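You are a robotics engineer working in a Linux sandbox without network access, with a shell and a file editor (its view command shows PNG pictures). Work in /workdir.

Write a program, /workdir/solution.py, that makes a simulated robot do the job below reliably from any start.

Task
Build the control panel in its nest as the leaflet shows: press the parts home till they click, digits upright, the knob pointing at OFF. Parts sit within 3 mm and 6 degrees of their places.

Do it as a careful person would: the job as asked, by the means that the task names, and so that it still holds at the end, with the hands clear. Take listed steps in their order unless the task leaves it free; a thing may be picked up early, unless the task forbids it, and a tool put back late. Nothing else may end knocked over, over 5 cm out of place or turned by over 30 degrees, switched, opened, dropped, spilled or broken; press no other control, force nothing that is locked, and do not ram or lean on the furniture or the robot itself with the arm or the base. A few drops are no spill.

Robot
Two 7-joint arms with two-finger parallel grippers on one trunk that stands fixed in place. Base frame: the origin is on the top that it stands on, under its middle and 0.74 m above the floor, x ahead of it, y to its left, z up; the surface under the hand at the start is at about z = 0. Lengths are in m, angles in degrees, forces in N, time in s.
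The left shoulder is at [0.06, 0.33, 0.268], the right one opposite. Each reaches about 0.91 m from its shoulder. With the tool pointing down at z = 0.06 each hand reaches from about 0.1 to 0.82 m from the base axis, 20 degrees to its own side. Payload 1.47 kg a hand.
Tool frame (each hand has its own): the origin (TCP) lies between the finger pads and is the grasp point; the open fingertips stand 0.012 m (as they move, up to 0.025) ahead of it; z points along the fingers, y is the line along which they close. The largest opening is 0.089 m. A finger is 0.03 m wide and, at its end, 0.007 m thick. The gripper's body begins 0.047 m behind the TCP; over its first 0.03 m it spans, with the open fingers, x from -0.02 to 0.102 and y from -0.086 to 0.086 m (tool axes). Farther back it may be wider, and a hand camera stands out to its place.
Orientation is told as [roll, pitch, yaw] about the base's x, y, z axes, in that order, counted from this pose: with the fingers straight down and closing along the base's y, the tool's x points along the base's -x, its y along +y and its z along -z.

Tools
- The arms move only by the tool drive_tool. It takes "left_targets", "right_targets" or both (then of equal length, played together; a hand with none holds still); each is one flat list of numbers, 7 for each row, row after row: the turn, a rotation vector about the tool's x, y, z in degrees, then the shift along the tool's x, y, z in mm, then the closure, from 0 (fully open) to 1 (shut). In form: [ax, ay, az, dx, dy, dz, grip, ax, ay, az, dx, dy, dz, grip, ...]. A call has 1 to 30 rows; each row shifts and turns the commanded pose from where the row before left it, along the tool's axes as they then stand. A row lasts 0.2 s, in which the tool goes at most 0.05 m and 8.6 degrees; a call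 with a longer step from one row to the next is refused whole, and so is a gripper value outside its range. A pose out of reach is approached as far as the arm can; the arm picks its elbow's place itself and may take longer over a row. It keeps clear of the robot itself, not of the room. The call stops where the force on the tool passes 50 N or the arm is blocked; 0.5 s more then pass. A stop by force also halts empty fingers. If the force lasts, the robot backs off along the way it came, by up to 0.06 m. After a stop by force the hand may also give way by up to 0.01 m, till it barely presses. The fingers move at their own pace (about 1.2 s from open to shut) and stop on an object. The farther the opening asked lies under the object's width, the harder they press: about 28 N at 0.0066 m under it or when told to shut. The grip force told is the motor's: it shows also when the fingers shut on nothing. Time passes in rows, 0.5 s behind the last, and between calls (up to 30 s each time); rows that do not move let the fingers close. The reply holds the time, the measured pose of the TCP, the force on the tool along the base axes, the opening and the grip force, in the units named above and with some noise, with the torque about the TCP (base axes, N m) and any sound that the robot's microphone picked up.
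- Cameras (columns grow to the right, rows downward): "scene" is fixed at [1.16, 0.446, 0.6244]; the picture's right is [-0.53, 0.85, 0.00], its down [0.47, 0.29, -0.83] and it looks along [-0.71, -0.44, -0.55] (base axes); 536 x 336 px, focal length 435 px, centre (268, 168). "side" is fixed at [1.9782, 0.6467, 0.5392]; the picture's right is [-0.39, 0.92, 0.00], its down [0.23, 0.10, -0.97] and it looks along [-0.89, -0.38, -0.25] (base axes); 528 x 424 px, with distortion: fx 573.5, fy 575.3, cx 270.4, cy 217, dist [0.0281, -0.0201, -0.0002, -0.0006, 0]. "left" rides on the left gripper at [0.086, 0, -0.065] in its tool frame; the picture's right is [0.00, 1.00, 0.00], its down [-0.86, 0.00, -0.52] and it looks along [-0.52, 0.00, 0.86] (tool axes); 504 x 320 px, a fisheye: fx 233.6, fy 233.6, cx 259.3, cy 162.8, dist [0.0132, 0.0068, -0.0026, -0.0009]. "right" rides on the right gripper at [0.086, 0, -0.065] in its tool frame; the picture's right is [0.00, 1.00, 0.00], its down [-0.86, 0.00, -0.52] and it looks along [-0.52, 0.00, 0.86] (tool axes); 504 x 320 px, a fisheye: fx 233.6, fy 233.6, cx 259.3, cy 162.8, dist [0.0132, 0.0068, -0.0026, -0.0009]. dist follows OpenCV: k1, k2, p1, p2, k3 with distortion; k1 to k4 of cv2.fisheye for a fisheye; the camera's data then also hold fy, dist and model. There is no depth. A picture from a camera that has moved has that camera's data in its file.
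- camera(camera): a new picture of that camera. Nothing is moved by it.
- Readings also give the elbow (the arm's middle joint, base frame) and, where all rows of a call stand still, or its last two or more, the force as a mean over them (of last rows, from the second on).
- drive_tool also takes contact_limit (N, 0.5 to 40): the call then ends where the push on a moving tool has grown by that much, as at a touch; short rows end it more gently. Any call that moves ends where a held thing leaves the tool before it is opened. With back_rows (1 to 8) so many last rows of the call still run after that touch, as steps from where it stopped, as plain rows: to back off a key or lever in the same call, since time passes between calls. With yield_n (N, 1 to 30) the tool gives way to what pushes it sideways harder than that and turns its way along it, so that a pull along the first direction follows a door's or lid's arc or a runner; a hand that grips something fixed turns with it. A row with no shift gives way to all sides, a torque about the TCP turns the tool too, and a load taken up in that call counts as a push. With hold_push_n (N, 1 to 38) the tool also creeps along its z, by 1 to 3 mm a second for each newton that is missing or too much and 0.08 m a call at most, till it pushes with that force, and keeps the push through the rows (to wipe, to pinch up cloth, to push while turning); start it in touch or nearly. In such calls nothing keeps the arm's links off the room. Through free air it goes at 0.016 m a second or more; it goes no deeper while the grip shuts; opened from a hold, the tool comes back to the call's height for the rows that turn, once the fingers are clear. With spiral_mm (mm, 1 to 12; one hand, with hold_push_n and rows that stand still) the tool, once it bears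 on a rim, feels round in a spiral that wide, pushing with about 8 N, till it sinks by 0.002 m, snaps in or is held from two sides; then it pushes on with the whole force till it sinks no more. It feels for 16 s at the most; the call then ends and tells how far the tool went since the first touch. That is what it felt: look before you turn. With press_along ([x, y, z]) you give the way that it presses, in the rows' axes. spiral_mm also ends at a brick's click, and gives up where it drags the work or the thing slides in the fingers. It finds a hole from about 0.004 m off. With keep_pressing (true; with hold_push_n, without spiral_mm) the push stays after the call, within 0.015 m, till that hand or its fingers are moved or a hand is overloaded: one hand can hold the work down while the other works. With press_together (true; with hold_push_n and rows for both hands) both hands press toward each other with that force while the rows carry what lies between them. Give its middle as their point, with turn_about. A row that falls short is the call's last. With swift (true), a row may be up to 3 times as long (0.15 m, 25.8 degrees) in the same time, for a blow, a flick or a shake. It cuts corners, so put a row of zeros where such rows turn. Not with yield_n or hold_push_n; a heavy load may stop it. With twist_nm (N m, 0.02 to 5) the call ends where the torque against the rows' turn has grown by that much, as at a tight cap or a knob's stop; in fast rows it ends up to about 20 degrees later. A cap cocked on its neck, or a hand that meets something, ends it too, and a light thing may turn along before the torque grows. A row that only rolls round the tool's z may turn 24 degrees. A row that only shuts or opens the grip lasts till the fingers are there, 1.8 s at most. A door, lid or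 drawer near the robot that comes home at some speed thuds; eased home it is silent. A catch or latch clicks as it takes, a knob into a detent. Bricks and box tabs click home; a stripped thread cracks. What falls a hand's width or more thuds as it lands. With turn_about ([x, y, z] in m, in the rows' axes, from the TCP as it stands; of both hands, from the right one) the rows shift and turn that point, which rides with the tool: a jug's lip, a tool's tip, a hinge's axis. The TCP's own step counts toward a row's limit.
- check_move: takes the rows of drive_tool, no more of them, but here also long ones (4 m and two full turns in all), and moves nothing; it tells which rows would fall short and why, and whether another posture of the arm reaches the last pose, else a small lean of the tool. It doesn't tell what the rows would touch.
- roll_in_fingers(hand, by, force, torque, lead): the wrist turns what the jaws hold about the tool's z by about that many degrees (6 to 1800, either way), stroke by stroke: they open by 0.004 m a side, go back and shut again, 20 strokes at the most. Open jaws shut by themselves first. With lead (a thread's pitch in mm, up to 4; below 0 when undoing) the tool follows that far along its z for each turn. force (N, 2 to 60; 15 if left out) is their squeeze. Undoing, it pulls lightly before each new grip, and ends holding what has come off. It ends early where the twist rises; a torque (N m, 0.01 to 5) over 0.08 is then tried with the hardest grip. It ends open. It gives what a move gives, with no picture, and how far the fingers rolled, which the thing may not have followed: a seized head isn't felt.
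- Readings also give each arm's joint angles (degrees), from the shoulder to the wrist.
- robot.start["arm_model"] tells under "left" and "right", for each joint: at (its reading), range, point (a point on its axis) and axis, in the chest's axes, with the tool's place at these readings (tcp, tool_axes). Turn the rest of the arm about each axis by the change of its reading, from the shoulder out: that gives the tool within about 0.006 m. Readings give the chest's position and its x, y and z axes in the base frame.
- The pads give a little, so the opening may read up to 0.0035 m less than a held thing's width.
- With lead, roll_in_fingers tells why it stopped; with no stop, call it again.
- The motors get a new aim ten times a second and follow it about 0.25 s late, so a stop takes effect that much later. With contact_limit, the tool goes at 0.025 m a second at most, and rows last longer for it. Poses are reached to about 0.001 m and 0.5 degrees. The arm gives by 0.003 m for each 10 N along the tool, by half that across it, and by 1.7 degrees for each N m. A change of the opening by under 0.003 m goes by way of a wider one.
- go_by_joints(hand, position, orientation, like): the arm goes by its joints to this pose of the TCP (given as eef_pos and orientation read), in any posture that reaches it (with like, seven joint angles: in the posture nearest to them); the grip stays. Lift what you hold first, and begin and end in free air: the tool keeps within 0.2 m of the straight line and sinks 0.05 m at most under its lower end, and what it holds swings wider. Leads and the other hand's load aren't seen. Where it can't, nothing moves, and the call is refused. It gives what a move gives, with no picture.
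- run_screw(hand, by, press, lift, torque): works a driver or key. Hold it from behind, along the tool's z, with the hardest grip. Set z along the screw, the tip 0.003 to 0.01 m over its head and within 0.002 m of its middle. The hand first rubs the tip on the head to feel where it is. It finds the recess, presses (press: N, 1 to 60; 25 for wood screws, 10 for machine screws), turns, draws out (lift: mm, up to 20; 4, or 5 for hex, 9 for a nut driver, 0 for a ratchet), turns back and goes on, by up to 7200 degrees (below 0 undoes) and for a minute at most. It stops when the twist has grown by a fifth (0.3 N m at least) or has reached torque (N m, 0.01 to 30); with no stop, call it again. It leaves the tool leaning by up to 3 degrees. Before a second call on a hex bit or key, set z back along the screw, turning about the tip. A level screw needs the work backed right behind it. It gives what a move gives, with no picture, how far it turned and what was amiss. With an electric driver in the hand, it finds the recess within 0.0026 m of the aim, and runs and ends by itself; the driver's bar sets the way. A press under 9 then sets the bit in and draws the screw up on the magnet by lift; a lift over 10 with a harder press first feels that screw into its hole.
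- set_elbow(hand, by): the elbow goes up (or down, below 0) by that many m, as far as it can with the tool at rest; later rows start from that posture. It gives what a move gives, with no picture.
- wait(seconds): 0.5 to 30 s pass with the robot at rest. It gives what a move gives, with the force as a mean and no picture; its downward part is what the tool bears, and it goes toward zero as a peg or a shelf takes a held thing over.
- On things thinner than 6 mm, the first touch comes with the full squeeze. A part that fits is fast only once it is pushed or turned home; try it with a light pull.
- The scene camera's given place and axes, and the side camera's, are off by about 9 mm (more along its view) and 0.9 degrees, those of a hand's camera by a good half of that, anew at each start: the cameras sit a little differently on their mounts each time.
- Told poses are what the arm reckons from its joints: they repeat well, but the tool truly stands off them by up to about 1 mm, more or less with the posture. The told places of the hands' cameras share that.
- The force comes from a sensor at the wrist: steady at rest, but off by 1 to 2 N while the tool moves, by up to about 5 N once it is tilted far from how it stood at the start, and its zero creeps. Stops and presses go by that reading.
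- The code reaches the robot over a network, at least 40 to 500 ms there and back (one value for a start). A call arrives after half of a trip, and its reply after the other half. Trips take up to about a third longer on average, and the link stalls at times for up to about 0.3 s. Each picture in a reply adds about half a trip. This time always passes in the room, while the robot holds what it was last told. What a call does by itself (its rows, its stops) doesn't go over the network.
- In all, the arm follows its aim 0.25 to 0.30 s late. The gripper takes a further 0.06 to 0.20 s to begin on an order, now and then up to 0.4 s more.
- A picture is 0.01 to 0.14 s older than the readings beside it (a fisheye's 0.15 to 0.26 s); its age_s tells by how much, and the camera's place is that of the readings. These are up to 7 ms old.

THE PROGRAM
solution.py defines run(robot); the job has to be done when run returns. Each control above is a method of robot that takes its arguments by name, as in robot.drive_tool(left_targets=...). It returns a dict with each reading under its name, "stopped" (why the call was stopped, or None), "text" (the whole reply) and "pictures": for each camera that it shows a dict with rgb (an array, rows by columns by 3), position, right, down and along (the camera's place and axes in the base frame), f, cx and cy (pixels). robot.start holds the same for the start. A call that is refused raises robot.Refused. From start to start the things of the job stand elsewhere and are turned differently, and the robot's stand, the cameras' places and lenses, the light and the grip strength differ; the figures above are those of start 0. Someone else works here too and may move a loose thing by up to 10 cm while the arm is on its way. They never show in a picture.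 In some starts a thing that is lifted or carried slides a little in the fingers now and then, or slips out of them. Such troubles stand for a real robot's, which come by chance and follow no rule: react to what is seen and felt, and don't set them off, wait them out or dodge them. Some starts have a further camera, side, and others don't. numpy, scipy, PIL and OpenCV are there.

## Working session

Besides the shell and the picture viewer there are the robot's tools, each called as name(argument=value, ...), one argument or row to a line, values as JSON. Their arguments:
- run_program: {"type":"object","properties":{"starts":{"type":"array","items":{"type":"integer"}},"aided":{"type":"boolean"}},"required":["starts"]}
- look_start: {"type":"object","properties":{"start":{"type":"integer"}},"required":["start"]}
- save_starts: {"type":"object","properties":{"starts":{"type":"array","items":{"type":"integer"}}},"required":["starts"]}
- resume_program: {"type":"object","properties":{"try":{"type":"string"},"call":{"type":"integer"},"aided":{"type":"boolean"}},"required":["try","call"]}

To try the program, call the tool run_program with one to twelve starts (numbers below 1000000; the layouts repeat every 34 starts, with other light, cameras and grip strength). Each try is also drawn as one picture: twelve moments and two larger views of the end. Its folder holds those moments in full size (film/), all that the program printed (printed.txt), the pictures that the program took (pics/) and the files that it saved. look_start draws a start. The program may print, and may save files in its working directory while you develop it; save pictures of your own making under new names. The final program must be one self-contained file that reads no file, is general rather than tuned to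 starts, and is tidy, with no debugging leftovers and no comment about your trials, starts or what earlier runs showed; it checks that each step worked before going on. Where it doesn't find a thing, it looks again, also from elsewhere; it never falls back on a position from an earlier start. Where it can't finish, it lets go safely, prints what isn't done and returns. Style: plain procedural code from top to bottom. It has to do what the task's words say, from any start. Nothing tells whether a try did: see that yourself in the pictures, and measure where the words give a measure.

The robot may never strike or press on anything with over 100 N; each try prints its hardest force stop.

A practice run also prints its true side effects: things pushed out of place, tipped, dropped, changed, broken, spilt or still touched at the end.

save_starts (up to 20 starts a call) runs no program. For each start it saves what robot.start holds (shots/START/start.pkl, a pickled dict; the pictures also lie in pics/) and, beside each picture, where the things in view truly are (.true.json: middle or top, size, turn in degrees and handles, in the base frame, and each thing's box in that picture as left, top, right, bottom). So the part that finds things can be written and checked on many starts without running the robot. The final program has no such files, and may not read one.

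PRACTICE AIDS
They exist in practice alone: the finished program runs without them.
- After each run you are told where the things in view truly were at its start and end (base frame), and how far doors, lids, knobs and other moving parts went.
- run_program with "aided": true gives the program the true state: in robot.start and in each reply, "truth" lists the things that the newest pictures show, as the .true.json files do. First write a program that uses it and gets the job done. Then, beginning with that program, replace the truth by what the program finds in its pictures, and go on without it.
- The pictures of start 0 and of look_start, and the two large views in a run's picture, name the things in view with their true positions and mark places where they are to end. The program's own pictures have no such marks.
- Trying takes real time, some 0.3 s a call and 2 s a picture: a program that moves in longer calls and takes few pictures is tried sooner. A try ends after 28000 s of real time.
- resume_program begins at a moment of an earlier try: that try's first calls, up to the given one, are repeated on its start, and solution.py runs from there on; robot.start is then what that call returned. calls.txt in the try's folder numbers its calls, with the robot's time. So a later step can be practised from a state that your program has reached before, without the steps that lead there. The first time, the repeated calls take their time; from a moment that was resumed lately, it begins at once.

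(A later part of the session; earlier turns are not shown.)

```bash
cd /workdir; cat src/00_head.py src/10_geometry.py src/20_parts.py src/30_arms.py src/35_gripper.py src/37_room.py
```

```text
"""Builds the control panel in its nest, step by step as the leaflet shows.

Lengths are in mm and angles in degrees. A pose is a 4 x 4 matrix in the base frame.
"""
from contextlib import suppress
from functools import lru_cache
from heapq import heappop, heappush
from itertools import islice, product
from types import SimpleNamespace

import cv2
import numpy as np
from numpy.linalg import inv, norm
from scipy.spatial.transform import Rotation

# The robot, its newest readings and all that is known of the bench.
job = SimpleNamespace()
dice = np.random.default_rng(1)


# ------------------------------------------------------------------ geometry

def pose_of(position=(0.0, 0.0, 0.0), rotation=np.eye(3)):
    pose = np.zeros(np.shape(position)[:-1] + (4, 4))
    pose[..., :3, :3], pose[..., :3, 3], pose[..., 3, 3] = rotation[..., :3, :3], position, 1
    return pose


def turn(axes, degrees):
    return pose_of(rotation=Rotation.from_euler(axes, degrees, degrees=True).as_matrix())


def shift(x=0.0, y=0.0, z=0.0):
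    return pose_of((x, y, z))


def carry(pose, points):
    """Points of a pose's own frame, in the frame that the pose is given in."""
    return np.asarray(points) @ pose[:3, :3].T + pose[:3, 3]


def local(pose, points):
    return (np.asarray(points) - pose[:3, 3]) @ pose[:3, :3]


def nudged(pose, step):
    """The pose shifted by step[:3] and turned on the spot by the rotation vector step[3:]."""
    return pose_of(pose[..., :3, 3] + step[..., :3], Rotation.from_rotvec(step[..., 3:]).as_matrix() @ pose[..., :3, :3])


def difference(a, b):
    """The step that takes pose a to pose b."""
    return np.r_[b[:3, 3] - a[:3, 3], Rotation.from_matrix(b[:3, :3] @ a[:3, :3].T).as_rotvec()]


def yaw_of(pose):
    return np.degrees(np.arctan2(pose[1, 0], pose[0, 0]))


def tilt_of(pose):
    return np.degrees(np.arccos(np.clip(pose[2, 2], -1, 1)))


def is_tipped(pose):
    return tilt_of(pose) > 40


def wrapped(degrees, period=360.0):
    return (degrees + period / 2) % period - period / 2


def unit(vectors):
    return vectors / (norm(vectors, axis=-1, keepdims=True) + 1e-12)


def box(x, y, length, width, bottom, top):
    """A solid is (is it round, centre, half sizes), upright in its thing's frame."""
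    return False, np.array([x, y, (bottom + top) / 2]), np.array([length, width, top - bottom]) / 2


def drum(x, y, diameter, bottom, top):
    return (True,) + box(x, y, diameter, diameter, bottom, top)[1:]


def gap_to(solids, points):
    """Signed distance from each point to the nearest of the solids."""
    is_round, centre, half = (np.array(values).T[..., None] for values in zip(*solids))
    x, y, z = np.abs(points.reshape(-1, 3).T[:, None] - centre)
    over = np.array([np.where(is_round, np.sqrt(x * x + y * y), x), np.where(is_round, 0, y), z]) - half
    return (np.sqrt((np.maximum(over, 0) ** 2).sum(0)) + np.minimum(over.max(0), 0)).min(0).reshape(points.shape[:-1])


def normals_at(solids, points):
    return unit(gap_to(solids, points[:, None] + 1e-3 * np.eye(3)) - gap_to(solids, points)[:, None])


def free_share(solids, eye, points, grow):
    """What share of the way from the eye to each point lies before the solids, grown by so much."""
    ray = points - eye + 1e-7
    share = np.ones(ray.shape[:-1])
    for is_round, centre, half in solids:
        start, half, enter, leave = eye - centre, half + grow, 0, share
        if is_round:
            square = ray[..., 0] ** 2 + ray[..., 1] ** 2
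            along = ray[..., 0] * start[..., 0] + ray[..., 1] * start[..., 1]
            root = np.sqrt(np.maximum(along ** 2 - square * ((start[..., :2] ** 2).sum(-1) - half[0] ** 2), 0))
            enter, leave = np.maximum((-along - root) / square, 0), np.minimum((-along + root) / square, share)
        for axis in range(2 * is_round, 3):
            middle, span = -start[..., axis] / ray[..., axis], half[axis] / np.abs(ray[..., axis])
            enter, leave = np.maximum(enter, middle - span), np.minimum(leave, middle + span)
        share = np.where(enter < leave, enter, share)
    return share


def hidden_by(solids, eye, points, grow):
    return free_share(solids, eye, points, grow) < 1


def edges_of(solids, spacing):
    """Points along the solids' edges, and the edges' directions there. A flat solid is one outline."""
    points, directions = [], []
    for is_round, centre, half in solids:
        levels = (-half[2], half[2]) if half[2] else (0.0,)
        if is_round:
            angle = np.linspace(0, 2 * np.pi, max(8, int(2 * np.pi * half[0] / spacing)), endpoint=False)
            for z in levels:
                points.append(centre + np.c_[half[0] * np.cos(angle), half[0] * np.sin(angle), 0 * angle + z])
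                directions.append(np.c_[-np.sin(angle), np.cos(angle), 0 * angle])
            continue
        for axis in range(3 if half[2] > 2 else 2):
            count = max(3, int(2 * half[axis] / spacing))
            spans = [(-half[0], half[0]), (-half[1], half[1]), levels]
            spans[axis] = np.linspace(-half[axis], half[axis], 2 * count + 1)[1::2]
            points.append(centre + np.array(list(product(*spans))))
            directions.append(np.tile(np.eye(3)[axis], (len(points[-1]), 1)))
    return np.vstack(points), np.vstack(directions)


def flanks_of(solids, eye):
    """Points on the two lines where each round solid's wall turns away from the eye."""
    points = [np.zeros((0, 3))]
    for is_round, centre, half in solids:
        away = eye[:2] - centre[:2]
        if is_round and half[2] > 2 and norm(away) > 2 * half[0]:
            heights = np.linspace(-half[2], half[2], int(1.3 * half[2]) + 2)[1:-1]
            for side in (-1, 1):
                angle = np.arctan2(away[1], away[0]) + side * np.arccos(half[0] / norm(away))
                points.append([centre + (half[0] * np.cos(angle), half[0] * np.sin(angle), z) for z in heights])
    return np.vstack(points)


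def skin_of(solids, middle, size):
    """Points strewn over the surface of solids that fill a box of this middle and size, and the normals there."""
    points = middle + size * dice.uniform(-0.5, 0.5, (4000, 3))
    points = points[gap_to(solids, points) < 0][:300 if size[0] > 100 else 120]
    outward = normals_at(solids, points)
    return points - gap_to(solids, points)[:, None] * outward, outward


# ------------------------------------------------------------------ the things on the bench
# A thing's frame has its origin under its middle. Seen from the panel's front, x is to the right.

# Means and spreads of the logarithms of green, red / green and blue / green, counted from the table's.
COLOURS = {
    "table": ((-0.1, 0.01, -0.02), (0.3, 0.035, 0.055)),
    "pale": ((0.15, -0.07, 0.16), (0.3, 0.05, 0.07)),
    "dark": ((-0.95, -0.06, 0.13), (0.35, 0.09, 0.16)),
    "green": ((-0.4, -0.6, -0.2), (0.5, 0.25, 0.15)),
    "cyan": ((0.0, -0.45, 0.24), (0.4, 0.13, 0.08)),
    "blue": ((-0.7, -0.25, 0.56), (0.5, 0.16, 0.18)),
    "red": ((-0.7, 0.8, 0.05), (0.6, 0.27, 0.2)),
}


def kind_of(period, **paint):
    """A kind of thing from its solids, grouped by colour. Flat solids are marks on the others.

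    The period is the turn after which it looks the same, 0 for a round thing.
    """
    shapes = [shape for group in paint.values() for shape in group]
    solids = [shape for shape in shapes if shape[2][2]]
    corners = np.array([centre + sign * half for _, centre, half in solids for sign in (-1, 1)])
    size, middle = np.ptp(corners, axis=0), (corners.min(0) + corners.max(0)) / 2
    skin, outward = skin_of(solids, middle, size)
    colours = np.full(len(skin), -1)
    for colour, group in paint.items():
        colours[gap_to(group, skin) < 0.1] = list(COLOURS).index(colour) if colour in COLOURS else -1
    return SimpleNamespace(solids=solids, marks=[shape for shape in shapes if not shape[2][2]],
                           size=size, middle=middle, period=period, large=size[0] > 100,
                           edges=edges_of(shapes, max(size.max() / 120, 3.0 if size[0] > 100 else 1.5)),
                           skin=skin[colours >= 0], outward=outward[colours >= 0], colours=colours[colours >= 0])


def thing_at(name, pose, kind=None):
    return SimpleNamespace(name=name, pose=pose, kind=kind or KINDS[name], views=[], seated=False)


def middle_of(thing):
    return carry(thing.pose, thing.kind.middle)


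def button(diameter):
    return [drum(0, 0, diameter, 7, 18), drum(0, 0, 8.6, 0, 7)]


BUTTON_XS = (-24, 2, 28, 54, 80, 118, -120)
KINDS = {
    "nest": kind_of(360, pale=[box(0, -5, 349, 113, 0, 12)],
                    dark=[box(x, 0, 8.4, 59.2, 12, 21.2) for x in (-149.8, 149.8)]
                    + [box(x, y, 38.2, 7.9, 12, 21.2) for x in (-134.9, 134.9) for y in (-33.55, 33.55)]
                    + [drum(x, y, 10, 12.4, 12.4) for x in (-166, 166) for y in (43, -53)]),
    "leaflet": kind_of(360, pale=[box(0, 150, 450, 310, -5, 5)]),
    "tray": kind_of(180, dark=[box(0, 0, 150, 70, 0, 12.5)]),
    "rack": kind_of(180, dark=[box(x, 0, 12, 68, 0, 15) for x in (-97, 97)] + [box(0, 0, 182, 16, 0, 3)]),
    "housing": kind_of(180, dark=[box(0, y, 290, 3, 0, 30) for y in (-27.5, 27.5)]
                       + [box(x, 0, 3, 52, 0, 30) for x in (-143.5, 143.5)] + [box(0, 0, 284, 52, 0, 3)]),
    "board": kind_of(360, green=[box(0, 0, 283, 51, 0, 3)],
                     dark=[box(-118, 11, 20.8, 23, 3, 8.5), box(120, 11, 20.8, 23, 3, 8.5),
                           drum(88, 11, 19, 3, 8.5), box(40, 11, 49, 25, 3, 8.5)],
                     other=[box(-17.5, 8, 22, 20, 3, 20.5), drum(-72, 0, 20, 3, 21), drum(-72, 0, 6, 21, 41)]
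                     + [drum(x, -16, 4, 7, 21.3) for x in BUTTON_XS]),
    "fascia": kind_of(360, pale=[box(0, 0, 290, 58, 6, 12)],
                      other=[drum(-72, 0, 42.6, 12, 12), box(40, 11, 44.6, 20.6, 12, 12)]
                      + [drum(x, -16, 9.3, 12, 12) for x in BUTTON_XS]),
    "buzzer": kind_of(0, dark=[drum(0, 0, 14, 0, 17)], other=[drum(0, 0, 4, 17, 17)]),
    "relay": kind_of(180, blue=[box(0, 0, 16, 18, 0, 17)], other=[box(0, 0, 11.5, 12.5, 17, 17)]),
    "display": kind_of(360, pale=[box(0, 0, 44, 20, 0, 20)], dark=[box(0, 0, 41, 17, 20, 20)]),
    "ring": kind_of(0, cyan=[drum(0, 0, 42, 0, 26)], other=[drum(0, 0, 21, 26, 26)]),
    "grey button": kind_of(0, pale=button(14)),
    "green button": kind_of(0, green=button(15)),
    "red button": kind_of(0, red=button(14)),
    "window": kind_of(180, dark=[box(0, 0, 50, 26, 4, 11)], other=[box(0, 0, 44, 20, 0, 4), box(0, 0, 42.7, 19, 11, 11)]),
    "knob": kind_of(360, pale=[drum(0, 0, 35, 0, 20)], other=[box(0, 10.5, 2.5, 13, 20, 20)]),
}

# Where the parts belong in the nest's frame, in the order of the leaflet.
SEATS = [(name, shift(x, y, z)) for name, x, y, z in (
    ("housing", 0, 0, 12), ("board", 0, 0, 19.2),
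    ("buzzer", 88, 11, 24), ("relay", 120, 11, 24), ("relay", -118, 11, 24),
    ("display", 40, 11, 24), ("ring", -72, 0, 22.2), ("fascia", 0, 0, 36),
    *[("grey button", x, -16, 40.5) for x in BUTTON_XS[:5]],
    ("green button", 118, -16, 40.5), ("red button", -120, -16, 40.5),
    ("window", 40, 11, 44), ("knob", -72, 0, 49))]
PARTS = [name for name, _ in SEATS]
SMALL_PARTS = [name for name in dict.fromkeys(PARTS) if not KINDS[name].large]
PERCHED = ("board", "fascia")
TINTS = {"buzzer": (1, 0, -1), "knob": (1, -1, 0)}
SILENT = ("housing", "board", "ring")
GAUDY = ("relay", "ring", "green button", "red button")


def rests_of(kind):
    """The poses in which a thing can lie with its middle above the origin, upright first."""
    tips = [(0, 0), (90, 0), (180, 0)] + [(0, 90)] * (not kind.solids[0][0])
    return [shift(z=np.abs(turn("xy", tip)[2, :3]) @ kind.size / 2) @ turn("xy", tip) @ pose_of(-kind.middle)
            for tip in tips[:1 if kind.large else None]]


# ------------------------------------------------------------------ the arms

SIDE = {"left": 1, "right": -1}
OTHER = {"left": "right", "right": "left"}
SHOULDER = {hand: np.array([60.0, 330.0 * side, 267.9]) for hand, side in SIDE.items()}
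SIGNS = {hand: np.array([-side, 1] * 3 + [-side]) for hand, side in SIDE.items()}
LINKS = np.array([(0, 0, 0), (0, 0, 0), (0, 0, 293), (52.5, 0, 0), (-77.5, 0, 342.5), (0, 0, 0), (-76, 0, 97)])
FLANGE = shift(z=149.8) @ turn("z", 180)
JOINT_RANGE = np.array([(-175, -116, -175, -3, -175, -95, -175), (175, 118, 175, 181, 175, 178, 175)])
DOWN = turn("y", 180)
WIDEST = 88.8
CAMERA = shift(86.3, 0, -65) @ turn("zy", (90, -31.15))


def link_poses(hand, joints):
    """For each row of joint angles the poses of the seven links and, last, of the tool."""
    angles = np.radians(np.atleast_2d(joints) * SIGNS[hand])
    pose, poses = pose_of(SHOULDER[hand]), []
    for index, link in enumerate(LINKS):
        a, b = (2, 0) if index % 2 else (0, 1)
        step = np.tile(pose_of(link), (len(angles), 1, 1))
        step[:, a, a] = step[:, b, b] = np.cos(angles[:, index])
        step[:, b, a] = np.sin(angles[:, index])
        step[:, a, b] = -step[:, b, a]
        pose = pose @ step
        poses.append(pose)
    return np.stack(poses + [pose @ FLANGE], 1)


def in_range(joints, margin):
    return np.all((joints > JOINT_RANGE[0] + margin) & (joints < JOINT_RANGE[1] - margin), -1)


def awkwardness(joints):
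    """Least with the elbow straight above the line from shoulder to wrist and no joint near its end."""
    return ((joints[..., 2] / 60) ** 2 + (joints[..., 4] / 90) ** 2 + np.maximum(joints[..., 3] - 160, 0) / 8
            + np.maximum(np.abs(joints[..., 6]) - 150, 0) / 10 + np.maximum(45 - joints[..., 3], 0) / 15)


def postures(hand, tool):
    """Joint angles that put the tool at this pose, the easiest first. The wrist's place round the tool is free."""
    swing = np.radians([0] + [side * angle for angle in (5, 12, 20, 30, 45, 60, 80, 100) for side in (1, -1)])[:, None]
    z7 = tool[:3, 2]
    behind = tool[:3, 3] - (FLANGE[2, 3] + LINKS[6, 2]) * z7 - SHOULDER[hand]
    inward = unit(np.cross((-behind[1], behind[0], 0), z7))
    x6 = np.cos(swing) * inward + np.sin(swing) * np.cross(z7, inward)
    y6 = np.cross(z7, x6)
    wrist = behind - LINKS[6, 0] * x6
    upper, fore = LINKS[2, 2] + 1j * LINKS[3, 0], LINKS[4, 2] + 1j * LINKS[4, 0]
    bend = ((wrist ** 2).sum(1) - abs(upper) ** 2 - abs(fore) ** 2) / (2 * abs(upper * fore))
    q4 = np.arccos(np.clip(bend, -1, 1)) + np.angle(upper / fore)
    lean = np.angle(fore + upper * np.exp(-1j * q4))[:, None]
    line = unit(wrist)
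    along = (y6 * line).sum(1, keepdims=True)
    across = unit(y6 - along * line)
    share = -along / np.tan(lean) / np.sqrt(1 - along ** 2 + 1e-12)
    aside = share * across + np.sqrt(np.maximum(1 - share ** 2, 0)) * np.cross(line, across)
    z4, x4 = np.cos(lean) * line + np.sin(lean) * aside, np.sin(lean) * line - np.cos(lean) * aside
    y4 = np.cross(z4, x4)
    z3 = np.cos(q4)[:, None] * z4 - np.sin(q4)[:, None] * x4
    x3 = np.cross(y4, z3)
    q3 = np.arctan(-y4[:, 2] / (x3[:, 2] + 1e-9))
    y2 = np.sin(q3)[:, None] * x3 + np.cos(q3)[:, None] * y4
    q1 = np.arctan2(-y2[:, 0], y2[:, 1])
    q2 = np.arctan2(z3[:, 0] * np.cos(q1) + z3[:, 1] * np.sin(q1), z3[:, 2])
    q5 = np.arctan2(-(y6 * x4).sum(1), (y6 * y4).sum(1))
    q6 = np.arctan2(np.cross(y6, z4) @ z7, z4 @ z7)
    q7 = np.arctan2(-y6 @ tool[:3, 0], -x6 @ tool[:3, 0])
    joints = np.degrees(np.c_[q1, q2, q3, q4, q5, q6, q7]) * SIGNS[hand]
    joints = joints[(np.abs(bend) < 0.998) & (np.abs(share[:, 0]) < 1) & in_range(joints, 4)]
    return joints[np.argsort(awkwardness(joints))]


def finger_tip(opening):
    """How far the fingertips stand ahead of the TCP."""
    return np.sqrt(55 ** 2 - (35.5 - (WIDEST - opening) / 2) ** 2) - 30


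@lru_cache
def gripper_kind(opening):
    """Fingers, links, body and camera in the tool's frame."""
    tip = finger_tip(opening)
    finger = [(30, 0, 7, 43, 0), (16, 7, 12, 43, 7), (20, 0, 22, 55, 38), (24, 0, 36, 72, 52)]
    return kind_of(360, dark=[box(0, side * (opening + inner + outer) / 2, width, outer - inner, tip - back, tip - front)
                              for width, inner, outer, back, front in finger for side in (-1, 1)]
                   + [box(0, 0, 44, 104, -110, -46), box(-9, 0, 100, 108, -150, -69), box(72, 0, 82, 36, -104, -51)])


def gripper_at(tool, opening):
    return thing_at("gripper", tool, gripper_kind(round(opening)))


# ------------------------------------------------------------------ room to move

# Balls that wrap the right arm: link, centre in that link's frame, radius. The left arm is its mirror image.
BALLS = np.array([
    (1, 0, 75, 0, 54), (1, 0, 72, 60, 48), (1, 0, 45, 125, 50), (1, 0, 10, 180, 48), (1, 0, 0, 235, 46),
    (2, 25, 0, -25, 54), (3, 0, 0, 0, 56), (3, 0, -65, 0, 52), (3, -35, -62, 45, 44), (3, -62, -40, 105, 44),
    (3, -77, -8, 165, 42), (4, 0, -5, -120, 42), (4, 0, -40, -65, 42), (4, 0, -48, 0, 44), (5, 0, 15, 0, 44),
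    (5, -76, 0, 0, 48), (5, -76, 0, 55, 46), (6, 0, 0, 15, 50)])
KINDS["column"] = kind_of(360, other=[drum(0, 0, 128, 0, 12), drum(0, 0, 104, 12, 325), box(-70, 0, 64, 56, 0, 60)])
KINDS["pole foot"] = kind_of(360, other=[drum(0, 0, 102, 0, 42), drum(0, 0, 78, 42, 86), box(-16, 0, 192, 48, 86, 108)])
KINDS["pole"] = kind_of(0, other=[drum(0, 0, 40, 0, 700)])
STAND = [("column", shift(60, 330)), ("column", shift(60, -330)), ("pole foot", shift()),
         ("pole", shift(-5, 0, 108) @ turn("y", -13))]
KINDS["wall and meter"] = kind_of(360, other=[box(0, 555, 2400, 100, 0, 900), box(-440, 370, 220, 290, 0, 110)])
PARKED = {hand: postures(hand, shift(280, 330 * side, 430) @ turn("z", 180) @ DOWN)[0] for hand, side in SIDE.items()}
IDLE_ARM = {hand: thing_at("arm", np.eye(4), kind_of(360, other=[
    box(-50, -290 * side, 350, 200, 200, 560), box(90, -350 * side, 620, 220, 400, 740)])) for hand, side in SIDE.items()}
# The robot keeps its hands this far from its own columns.
KEEP_OUT = thing_at("column", np.eye(4), kind_of(360, other=[
    drum(60, y, *sizes) for y in (-330, 330) for sizes in ((144, 26, 325), (158, 42, 100))]))
AMPLE = 20.0


def gap_between(a, b, gap=AMPLE):
    """The gap between two things, as far as it is less than the given one."""
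    into = inv(b.pose) @ a.pose
    pairs = (a.kind, b.kind, into), (b.kind, a.kind, inv(into))
    if all((np.abs(carry(pose, one.middle) - other.middle) < (np.abs(pose[:3, :3]) @ one.size + other.size) / 2 + gap).all()
           for one, other, pose in pairs):
        for one, other, pose in pairs:
            points = carry(pose, np.vstack([one.edges[0], one.solids[0][1]]))
            points = points[(np.abs(points - other.middle) < other.size / 2 + gap).all(1)]
            gap = gap_to(other.solids, points).min(initial=gap)
    return gap


def lowest_of(thing):
    return carry(thing.pose, thing.kind.edges[0])[:, 2].min()


def room_round(thing, others, gap=AMPLE):
    for other in others:
        gap = gap_between(thing, other, gap)
    return gap


def all_but(*things):
    return [other for other in job.things if not any(other is thing for thing in things)]


def balls_of(hand, joints):
    links = link_poses(hand, joints)[:, BALLS[:, 0]]
    return np.einsum("kbij,bj->kbi", links[..., :3, :3], BALLS[:, 1:4] * (1, -SIDE[hand], 1)) + links[..., :3, 3]


def arm_room(hand, joints):
    """For each row of joint angles the least gap between the arm and the table, the things and its own upper part."""
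    balls, radii = balls_of(hand, joints), BALLS[:, 4]
    gaps = balls[..., 2].copy()
    for thing in job.things + [IDLE_ARM[hand]]:
        first = 4 if thing.name == "column" else 0
        if thing is not job.held[hand]:
            gaps[:, first:] = np.minimum(gaps[:, first:], gap_to(thing.kind.solids, local(thing.pose, balls[:, first:])))
    tools = inv(link_poses(hand, joints)[:, -1])
    own = gap_to(gripper_kind(88).solids[6:], np.einsum("kij,kbj->kbi", tools[:, :3, :3], balls) + tools[:, None, :3, 3])
    gaps[:, :13] = np.minimum(gaps[:, :13], own[:, :13])
    folded = norm(balls[:, :4, None] - balls[:, None, 12:], axis=-1) - radii[:4, None] - radii[12:]
    return np.minimum((gaps - radii).min(1), folded.min((1, 2)))
```

```bash
cd /workdir; cat src/40_vision.py src/50_finding.py
```

```text
# ------------------------------------------------------------------ seeing with the hand cameras

def told_pose(picture):
    axes = np.array([picture["right"], picture["down"], picture["along"]]).T
    return pose_of(1000 * np.array(picture["position"]), Rotation.from_matrix(axes).as_matrix())


def tones_of(rgb):
    red, green, blue = np.log(cv2.GaussianBlur(np.float32(rgb), None, 0.7) + 12).transpose(2, 0, 1)
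    return np.dstack([green, red - green, blue - green])


def likeness(tones, mean, spread):
    return np.exp(-0.5 * (((tones - np.float32(mean)) / np.float32(spread)) ** 2).sum(-1, keepdims=True))


def table_tone(picture):
    """The commonest tone near beige."""
    tones, table = tones_of(picture["rgb"]), (5.1, 0.08, -0.2)
    for spread in (0.06, 0.04, 0.03, 0.02, 0.02, 0.02):
        weight = likeness(tones, table, (0.3, spread, spread))
        table = (weight * tones).sum((0, 1)) / weight.sum()
    return table


def colours_of(rgb, table):
    """For each pixel the chances of the colours, judged against the table round about."""
    tones = tones_of(rgb)
    small = tones[2::4, 2::4]
    weight = likeness(small, table, (0.3, 0.025, 0.025))
    near = (cv2.GaussianBlur(weight * small, None, 5) + 0.02 * table) / (cv2.GaussianBlur(weight, None, 5) + 0.02)[..., None]
    tones -= cv2.resize(near, tones.shape[1::-1])
    tones[..., 0] = np.clip(tones[..., 0], -1.2, 0.4)
    odds = np.dstack([likeness(tones, mean, spread) for mean, spread in COLOURS.values()])
    return odds / (odds.sum(-1, keepdims=True) + np.float32(1e-4))


def view_of(hand, picture, tool, opening):
    """A picture with its colours and its field of edge directions (doubled angles, as complex numbers)."""
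    rgb = np.float32(picture["rgb"])
    soft = cv2.GaussianBlur(np.sqrt(rgb + 10), None, 0.8)
    slope = cv2.Sobel(soft, -1, 1, 0) + 1j * cv2.Sobel(soft, -1, 0, 1)
    power = (np.abs(slope) ** 2).sum(-1)
    return SimpleNamespace(hand=hand, lens=picture, tool=tool, opening=opening, rgb=rgb, tones=tones_of(rgb),
                           field=np.complex64((slope ** 2).sum(-1) / (power + 3 + 4 * np.median(power))),
                           colours=colours_of(rgb, job.table[hand]))


def eye_of(view):
    return pose_of(job.offset[view.hand]) @ view.tool @ job.mount[view.hand]


def fisheye(view, angle):
    return np.polyval([*view.lens["dist"][::-1], 1], angle ** 2)


def project(view, points):
    seen = local(eye_of(view), points)
    aside = np.hypot(seen[..., :1], seen[..., 1:2]) + 1e-9
    angle = np.minimum(np.arctan2(aside, seen[..., 2:]), 1.4)
    return seen[..., :2] * (view.lens["f"] * angle * fisheye(view, angle) / aside) + (view.lens["cx"], view.lens["cy"])


def sample(image, pixels):
    values = cv2.remap(image, pixels.reshape(len(pixels), -1, 2).astype(np.float32), None, cv2.INTER_CUBIC)
    return values.reshape(pixels.shape[:-1] + image.shape[2:])


def in_sight(view, points, others=()):
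    """Which points the view shows, hidden neither by the fingers nor by the other things."""
    x, y = np.moveaxis(project(view, points), -1, 0)
    seen = ((x > 5) & (y > 5) & (x < view.rgb.shape[1] - 6) & (y < view.rgb.shape[0] - 6)
            & (np.hypot(x - view.lens["cx"], y - view.lens["cy"]) < view.lens["f"]))
    eye, tool, low = eye_of(view)[:3, 3], pose_of(job.offset[view.hand]) @ view.tool, seen & (y > view.lens["cy"] - 15)
    seen[low] = ~hidden_by(gripper_at(tool, view.opening).kind.solids[:9], local(tool, eye), local(tool, points[low]), 1)
    centre = points.reshape(-1, 3).mean(0, keepdims=True)
    reach = np.abs(points - centre).max() * 1.5
    for other in others:
        hull, start = [(False, other.kind.middle, other.kind.size / 2)], local(other.pose, eye)
        if hidden_by(hull, start, local(other.pose, centre), reach)[0]:
            near = seen.copy()
            near[seen] = hidden_by(hull, start, local(other.pose, points[seen]), 0)
            seen[near] = ~hidden_by(other.kind.solids * bool(near.any()), start, local(other.pose, points[near]), -0.1)
    return seen


def agreement(kind, poses, views, others):
    """For each of these poses of a thing, how well the views show its colours and its edges (0 to 1)."""
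    edges, directions = (values[::1 + len(values) // 250] for values in kind.edges)
    probes, count = np.vstack([kind.skin, edges]), len(kind.skin)
    points = probes @ poses[:, :3, :3].transpose(0, 2, 1) + poses[:, None, :3, 3]
    ahead = points[:, count:] + 0.1 * directions @ poses[:, :3, :3].transpose(0, 2, 1)
    hits, tries = np.zeros((2, len(poses), len(probes)))
    for view in views:
        seen = in_sight(view, points, others)
        seen &= ~hidden_by(kind.solids, (inv(poses) @ eye_of(view))[:, None, :3, 3], probes, -0.15)
        pixels = project(view, points)
        along = (project(view, ahead) - pixels[:, count:]) @ (1, 1j) + 1e-9
        x, y = np.moveaxis(np.rint(pixels * seen[..., None]).astype(int), -1, 0)
        hits += seen * np.c_[view.colours[y[:, :count], x[:, :count], kind.colours],
                             -(view.field[y[:, count:], x[:, count:]] * along.conj() / along).real]
        tries += seen
    upward = np.c_[np.maximum(poses[:, 2, :3] @ kind.outward.T, 0.2), np.ones((len(poses), len(edges)))]
    return np.mean([hit.mean(1) / (tried.mean(1) + 0.03)
                    for hit, tried in zip(np.hsplit(upward * hits, [count]), np.hsplit(upward * tries, [count]))], 0)


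def patch_of(view, thing):
    """The eye, points on the floor round and behind a small thing, the tones seen toward them, and what stands there."""
    eye, index = eye_of(view), np.arange(900)
    across = (norm(thing.kind.size) / 2 + 5) * np.sqrt(index / 900)[:, None] * np.c_[np.cos(2.4 * index), np.sin(2.4 * index)]
    disc = middle_of(thing) + across @ eye[:3, :2].T
    rays = disc[in_sight(view, disc, job.things) | (index == 0)] - eye[:3, 3]
    points = eye[:3, 3] + rays * (lowest_of(thing) + 1 - eye[2, 3]) / rays[:, 2:]
    backdrops = [hit for other in job.things if (hit := ~in_sight(view, points, [other])).any()]
    tones = sample(view.tones, project(view, points)) * (1, 3, 3)
    return eye, points, tones - tones.mean(0), np.float32(backdrops + [np.ones(len(points))]).T


def unexplained(terms, tones):
    """What is left of the tones' contrast after the best sum of the terms is taken away."""
    across = np.swapaxes(terms, -1, -2)
    pull = across @ tones
    return (tones ** 2).sum() - (pull * np.linalg.solve(across @ terms + np.eye(terms.shape[-1]), pull)).sum((-1, -2))


def resemblance(kind, poses, patches):
    """For each pose the share of the patches' contrast that a thing's outline, shading and marks account for."""
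    total, into = np.zeros(len(poses)), inv(poses)
    for eye, points, tones, backdrops in patches:
        start, ends = (into @ eye)[:, None, :3, 3], points @ poses[:, :3, :3] + into[:, None, :3, 3]
        share = free_share(kind.solids, start, ends, 0)
        hits, terms = (start + share[..., None] * (ends - start))[share < 1], np.zeros(share.shape + (6,))
        marked = gap_to(kind.marks, hits) < 0.1 if kind.marks else 0 * hits[:, 0]
        terms[..., 0] = np.exp(-np.abs(gap_to(kind.solids, ends)) / 5)
        terms[share < 1] = np.c_[np.ones((len(hits), 2)) * (0, 1), normals_at(kind.solids, hits), marked]
        plain, left = unexplained(backdrops, tones), unexplained(np.dstack([terms, backdrops * (share[..., None] == 1)]), tones)
        total += (plain - left) / (plain + 1)
    return total / max(len(patches), 1)


def edge_errors(view, kind, pose, others, reach):
    """Edge points in sight, their pixels per mm across the edge, how far off the picture's edge is, and a weight."""
    eye = local(pose, eye_of(view)[:3, 3])
    flanks = flanks_of(kind.solids, eye)
    points = np.vstack([kind.edges[0], flanks])
    directions = np.vstack([kind.edges[1], np.tile((0, 0, 1), (len(flanks), 1))])
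    seen = in_sight(view, carry(pose, points), others) & ~hidden_by(kind.solids, eye, points, -0.15)
    points, directions = carry(pose, points[seen]), directions[seen] @ pose[:3, :3].T
    if not len(points):
        return points, points, np.zeros(0), np.zeros(0)
    pixels = project(view, points)
    rates = 10 * (project(view, points[:, None] + 0.1 * np.eye(3)) - pixels[:, None])
    along = unit(np.einsum("ni,nij->nj", directions, rates))
    normals, steps = along[:, ::-1] * (1, -1), np.arange(-reach - 1, reach + 1.1, 0.5)
    across = pixels[:, None] + normals[:, None] * steps[:, None]
    profile = sum(sample(view.rgb, across + k * along[:, None]) for k in (-1, 0, 1)) / 3
    slope = norm(profile[:, 2:] - profile[:, :-2], axis=-1)
    before, here, after = slope[:, :-2], slope[:, 1:-1], slope[:, 2:]
    merit = ((here >= after) & (here > before) & (here > 4)) * np.sqrt(here) * np.exp(-1.4 * (steps[2:-2] / reach) ** 2)
    best = np.arange(len(points)), merit.argmax(1)
    error = steps[2:-2][best[1]] + np.clip(
        0.25 * (before - after)[best] / np.minimum((before + after - 2 * here)[best], -1e-6), -0.5, 0.5)
    weight = (merit[best] > 0) * np.minimum(here[best] / 25, 1) / (1 + (error / (0.3 * reach)) ** 2)
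    return points, np.einsum("nij,nj->ni", rates, normals), error, weight


FLAT = (20, 20, 0.001, 0.001, 0.001, 30)
FREE = (20, 20, 20, 30, 30, 30)


def fitted(kind, pose, views, others=(), slack=FLAT, axes=np.eye(4), reaches=(3, 2, 1.5, 1.5)):
    """The pose that lays a thing's edges on those of the pictures.

    Slack tells how far the given pose may be off, along and round the given axes.
    """
    both = np.kron(np.eye(2), axes[:3, :3])
    stiffness = both @ np.diag(1 / np.r_[slack[:3], np.radians(slack[3:])] ** 2) @ both.T
    if not kind.period:
        stiffness[3:, 3:] += 1e6 * np.outer(pose[:3, 2], pose[:3, 2])
    given = pose
    for reach in reaches:
        matrix, pull = stiffness.copy(), stiffness @ difference(pose, given)
        for view in views:
            points, rates, error, weight = edge_errors(view, kind, pose, others, reach)
            rows = np.c_[rates, np.cross(points - pose[:3, 3], rates)]
            matrix += rows.T @ (rows * weight[:, None])
            pull += rows.T @ (weight * error)
        pose = nudged(pose, np.linalg.solve(matrix, pull))
    return pose


def along_stroke(pose, view):
    """A pose of the knob, turned so that its y axis runs along the stroke that the view shows on its top."""
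    strips = np.array(list(product(np.arange(-2, 2.1, 0.1), np.arange(5.5, 16, 0.5), [20]))).reshape(41, -1, 3)

    def contrast(tried):
        return sum(sign * sample(view.tones, project(view, carry(tried, strips + (x, 0, 0))))[..., 0].sum(1)
                   for x, sign in ((-2.2, 1), (-0.5, -1), (0.5, -1), (2.2, 1))).max()
    return max((pose @ turn("z", yaw) for yaw in np.arange(-25, 25.1, 0.5)), key=contrast)


def calibrate(views, things, reaches):
    """Fits the cameras' mounts, the arms' small offsets and the given things to all views at once."""
    first = {"left": 0, "right": 9}
    stiffness = np.r_[np.tile([1.0] * 6 + [100] * 3, 2),
                      np.ravel([[1, 1, 1e9, 1e12, 1e12, 1] if thing.name == "nest" else [1] * 6 for thing in things])]
    for reach in reaches:
        matrix, pull = np.diag(stiffness), np.zeros(len(stiffness))
        for hand, at in first.items():
            pull[at + 6:at + 9] = -100 * job.offset[hand]
        for (index, thing), view in product(enumerate(things), views):
            others = [other for other in things if other is not thing]
            points, rates, error, weight = edge_errors(view, thing.kind, thing.pose, others, reach)
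            eye, rows, at = eye_of(view), np.zeros((len(points), len(pull))), first[view.hand]
            rows[:, at:at + 9] = -np.c_[rates @ eye[:3, :3], np.cross(points - eye[:3, 3], rates) @ eye[:3, :3], rates]
            rows[:, 18 + 6 * index:24 + 6 * index] = np.c_[rates, np.cross(points - thing.pose[:3, 3], rates)]
            matrix += rows.T @ (rows * weight[:, None])
            pull += rows.T @ (weight * error)
        step = np.linalg.solve(matrix, pull)
        for hand, at in first.items():
            job.mount[hand] = job.mount[hand] @ nudged(np.eye(4), step[at:at + 6])
            job.offset[hand] = job.offset[hand] + step[at + 6:at + 9]
        for thing, change in zip(things, step[18:].reshape(-1, 6)):
            thing.pose = nudged(thing.pose, change)


# ------------------------------------------------------------------ finding things

CELL = 3.0
LIKELY, SURE = 1.4, 2.35
DECKS = {"nest": 12, "tray": 12.5, "housing": 3, "board": 3, "fascia": 12}
BENCH = np.moveaxis(np.mgrid[-120:1050:CELL, -720:720:CELL], 0, -1)
IN_REACH = norm(np.abs(BENCH) - SHOULDER["left"][:2], axis=-1) < 950


def cell_at(points):
    return tuple(np.clip(np.int32((points[..., :2] - BENCH[0, 0]) / CELL + 0.5), 0, np.array(BENCH.shape[:2]) - 1).T)


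def near_nest(length, width):
    """The cells that are no farther than this from the nest's middle, along and across it."""
    return np.all(np.abs(local(known("nest").pose, np.dstack([BENCH, 0 * BENCH[..., 0]]))) < (length, width, 99), -1)


def map_of(views, floor):
    """The colours that the views show just above a floor round the nest, the steep and near views counting most."""
    points = np.dstack([BENCH, np.full(BENCH.shape[:2], floor + 14)])
    near = near_nest(585, 430) & IN_REACH if known("nest") else np.s_[:]
    points, colours, total, weights = points[near], np.zeros(BENCH.shape[:2] + (len(COLOURS),), np.float32), 0, 1e-3
    for view in views:
        away = eye_of(view)[:3, 3] - points
        clear = in_sight(view, points - 12 * away / away[..., 2:], job.things)
        weight = (clear * (300 * away[..., 2] / (away ** 2).sum(-1)) ** 2)[..., None]
        x, y = np.moveaxis(np.rint(project(view, points) * (weight > 0)).astype(int), -1, 0)
        total, weights = total + weight * view.colours[y, x], weights + weight
    colours[near] = total / weights
    return colours


def cells_under(thing):
    under = np.zeros(BENCH.shape[:2], np.uint8)
    for solid in thing.kind.solids:
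        rim = carry(thing.pose, edges_of([solid], max(solid[2].max() / 30, 2))[0])
        if rim[:, 2].min() < 45:
            cv2.fillConvexPoly(under, cv2.convexHull(np.int32(np.rint((rim[:, 1::-1] - BENCH[0, 0, ::-1]) / CELL))), 1)
    return under > 0


def deck_heights():
    """For each cell the height at which a fallen part would come to lie."""
    return np.max([cells_under(thing) * (thing.pose[2, 3] + DECKS[thing.name]) for thing in job.things if thing.name in DECKS], 0)


def spots_of(kind, colours, count):
    """Merits and rough poses of the patches on a map that have a kind's colours and size, the best first."""
    shade = colours[..., [np.bincount(kind.colours).argmax()] if kind.large else np.unique(kind.colours)].sum(-1)
    span = np.arange(-(kind.size[0] // (2 * CELL)) - 8, kind.size[0] // (2 * CELL) + 9) * CELL
    points = np.dstack(np.meshgrid(span, span, [0], indexing="ij"))
    prisms = [(is_round, centre * (1, 1, 0), half + (0, 0, 99)) for is_round, centre, half in kind.solids]
    yaws, merits = range(0, 180, 4 if kind.large else 30), []
    for yaw in yaws:
        gap = gap_to(prisms, local(turn("z", yaw), points) + kind.middle)
        inside, rim = gap < 0, (gap > 4) & (gap < 14)
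        merits.append(cv2.filter2D(shade, -1, inside / inside.sum() - (0.6 if kind.large else 1.5) * rim / rim.sum()))
    merit, spots = np.max(merits, 0), []
    while len(spots) < count and merit.max() > 0.2:
        cell = np.unravel_index(merit.argmax(), merit.shape)
        spots.append((merit[cell], shift(*BENCH[cell]) @ turn("z", yaws[np.argmax([each[cell] for each in merits])])))
        merit[norm(BENCH - BENCH[cell], axis=-1) < max(kind.size[0] / 3, 14)] = 0
    return spots


def best_views(thing):
    """The views that show the most of a thing from the nearest."""
    skin = carry(thing.pose, thing.kind.skin)
    merits = np.array([in_sight(view, skin, all_but(thing)) @ norm(skin - eye_of(view)[:3, 3], axis=1) ** -2.0
                       for view in job.views])
    return [job.views[index] for index in np.argsort(-merits)[:6 if thing.kind.large else 4] if merits[index]]


def annealed(merit, poses, spread, rounds):
    """Looks round the given poses, in ever smaller random steps, for the one of most merit."""
    best, spread = np.array(poses), np.r_[spread[:3], np.radians(spread[3:])]
    for scale in np.geomspace(1, 0.15, rounds):
        tried = np.vstack([best, nudged(np.resize(best, (90, 4, 4)), dice.normal(size=(90, 6)) * spread * scale)])
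        best = tried[np.argsort(-merit(tried))[:6]]
    return best[0]


def rate(thing):
    """Notes how well a thing agrees with its views. The merit of a small one adds its edges' crispness and its shading."""
    thing.score = thing.merit = agreement(thing.kind, thing.pose[None], thing.views, job.things)[0]
    if not thing.kind.large:
        thing.merit += np.hstack([0] + [edge_errors(view, thing.kind, thing.pose, job.things, 2)[3] for view in thing.views]).mean()
        thing.merit += resemblance(thing.kind, thing.pose[None], [patch_of(view, thing) for view in thing.views])[0]
    return thing


def made_out(name, poses, spread):
    """The thing that fits the views best near the given poses."""
    kind, slack = KINDS[name], FREE if spread[2] else FLAT
    thing = thing_at(name, poses[len(poses) // 2])
    thing.views = best_views(thing)
    rough = annealed(lambda tried: agreement(kind, tried, thing.views, job.things), poses, spread, 7 if spread[2] else 4)
    thing.pose = fitted(kind, rough, thing.views, job.things, slack)
    return rate(thing)


def guesses_at(name, spot):
    """What a part would be if it lay at a spot, in each way that it can lie."""
    kind = KINDS[name]
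    if kind.large:
        spread = (4, 4, 4, 5, 5, 1.5) if name in PERCHED else (3, 3, 0, 0, 0, 1.5)
        return [made_out(name, [spot @ turn("z", yaw) @ shift(x) @ rests_of(kind)[0] for x in range(-30, 31, 3)], spread)
                for yaw in range(0, kind.period, 180)]
    return [made_out(name, [spot @ turn("z", yaw) @ rest for yaw in range(0, 360, 15)], (4, 4, 0, 0, 0, 12))
            for rest in rests_of(kind)]


def settle_pose(part):
    """Works out from its outline and shading in the close views how a small part lies. Tells how much upright leads."""
    kind, foot, found = part.kind, shift(*middle_of(part)[:2], lowest_of(part)), []
    patches = [patch_of(view, part) for view in part.views]
    for rest in rests_of(kind):
        for yaws in np.split(np.arange(0, 360, 10), 3 if 45 < tilt_of(rest) < 135 else 1):
            found.append(annealed(lambda tried: resemblance(kind, tried @ rest, patches),
                                  [foot @ turn("z", yaw) for yaw in yaws], (2.5, 2.5, 0, 0, 0, 15), 5) @ rest)
            found.append(fitted(kind, found[-1], part.views, job.things, reaches=(1.5, 1.5)))
    merits = 2 * resemblance(kind, np.array(found), patches) + agreement(kind, np.array(found), part.views, job.things)
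    merits[:2] += 0.05
    given, merit, part.pose = part.pose, rate(part).merit, found[merits.argmax()]
    if given[:3, 2] @ part.pose[:3, 2] > 0.99 and merit > rate(part).merit:
        part.pose = given
    rate(part)
    return merits[:2].max() - merits[2:].max()


def missing(name):
    return (PARTS + ["nest", "tray", "rack", "rack"]).count(name) - sum(thing.name == name for thing in job.things)


def known(name):
    return next((thing for thing in job.things if thing.name == name), None)


def detect(names, least=LIKELY, on_decks=False):
    """Adds and returns the missing things of these names that the views show on the table, or on the large things.

    A guess counts for more where the table was bare before, and for less where a close look has shown nothing.
    """
    names, count = [name for name in names if missing(name)], len(job.things)
    if not names:
        return []
    floor = deck_heights() if on_decks else np.zeros(BENCH.shape[:2])
    large, colours, guesses = KINDS[names[0]].large, map_of(job.views, floor), []
    for thing in job.things:
        if not (on_decks and thing.name in DECKS):
            colours[cells_under(thing)] = 0.5 * (large and (thing.name in PERCHED or names[0] in PERCHED))
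    for name in names:
        for merit, spot in spots_of(KINDS[name], colours, missing(name) + 3 + len(job.absent[name])):
            cell = cell_at(spot[:3, 3])
            for guess in guesses_at(name, shift(z=floor[cell] + 10 * (name in PERCHED)) @ spot):
                doubts = (len(guess.views) < 2) + sum(norm(middle_of(guess) - place) < 15 for place in job.absent[name])
                guess.merit += 0.95 if large else merit + 0.05 * (tilt_of(guess.pose) < 1) + 0.4 * job.bare[cell] - 0.5 * doubts
                guesses.append(guess)
    for guess in sorted(guesses, key=lambda guess: -guess.merit - (guess.name in GAUDY)):
        others = [thing for thing in job.things if not large or guess.name == "rack" and thing.name not in PERCHED]
        if guess.merit > least and missing(guess.name) and room_round(guess, others) > -2.5:
            job.things.append(guess)
    return job.things[count:]
```

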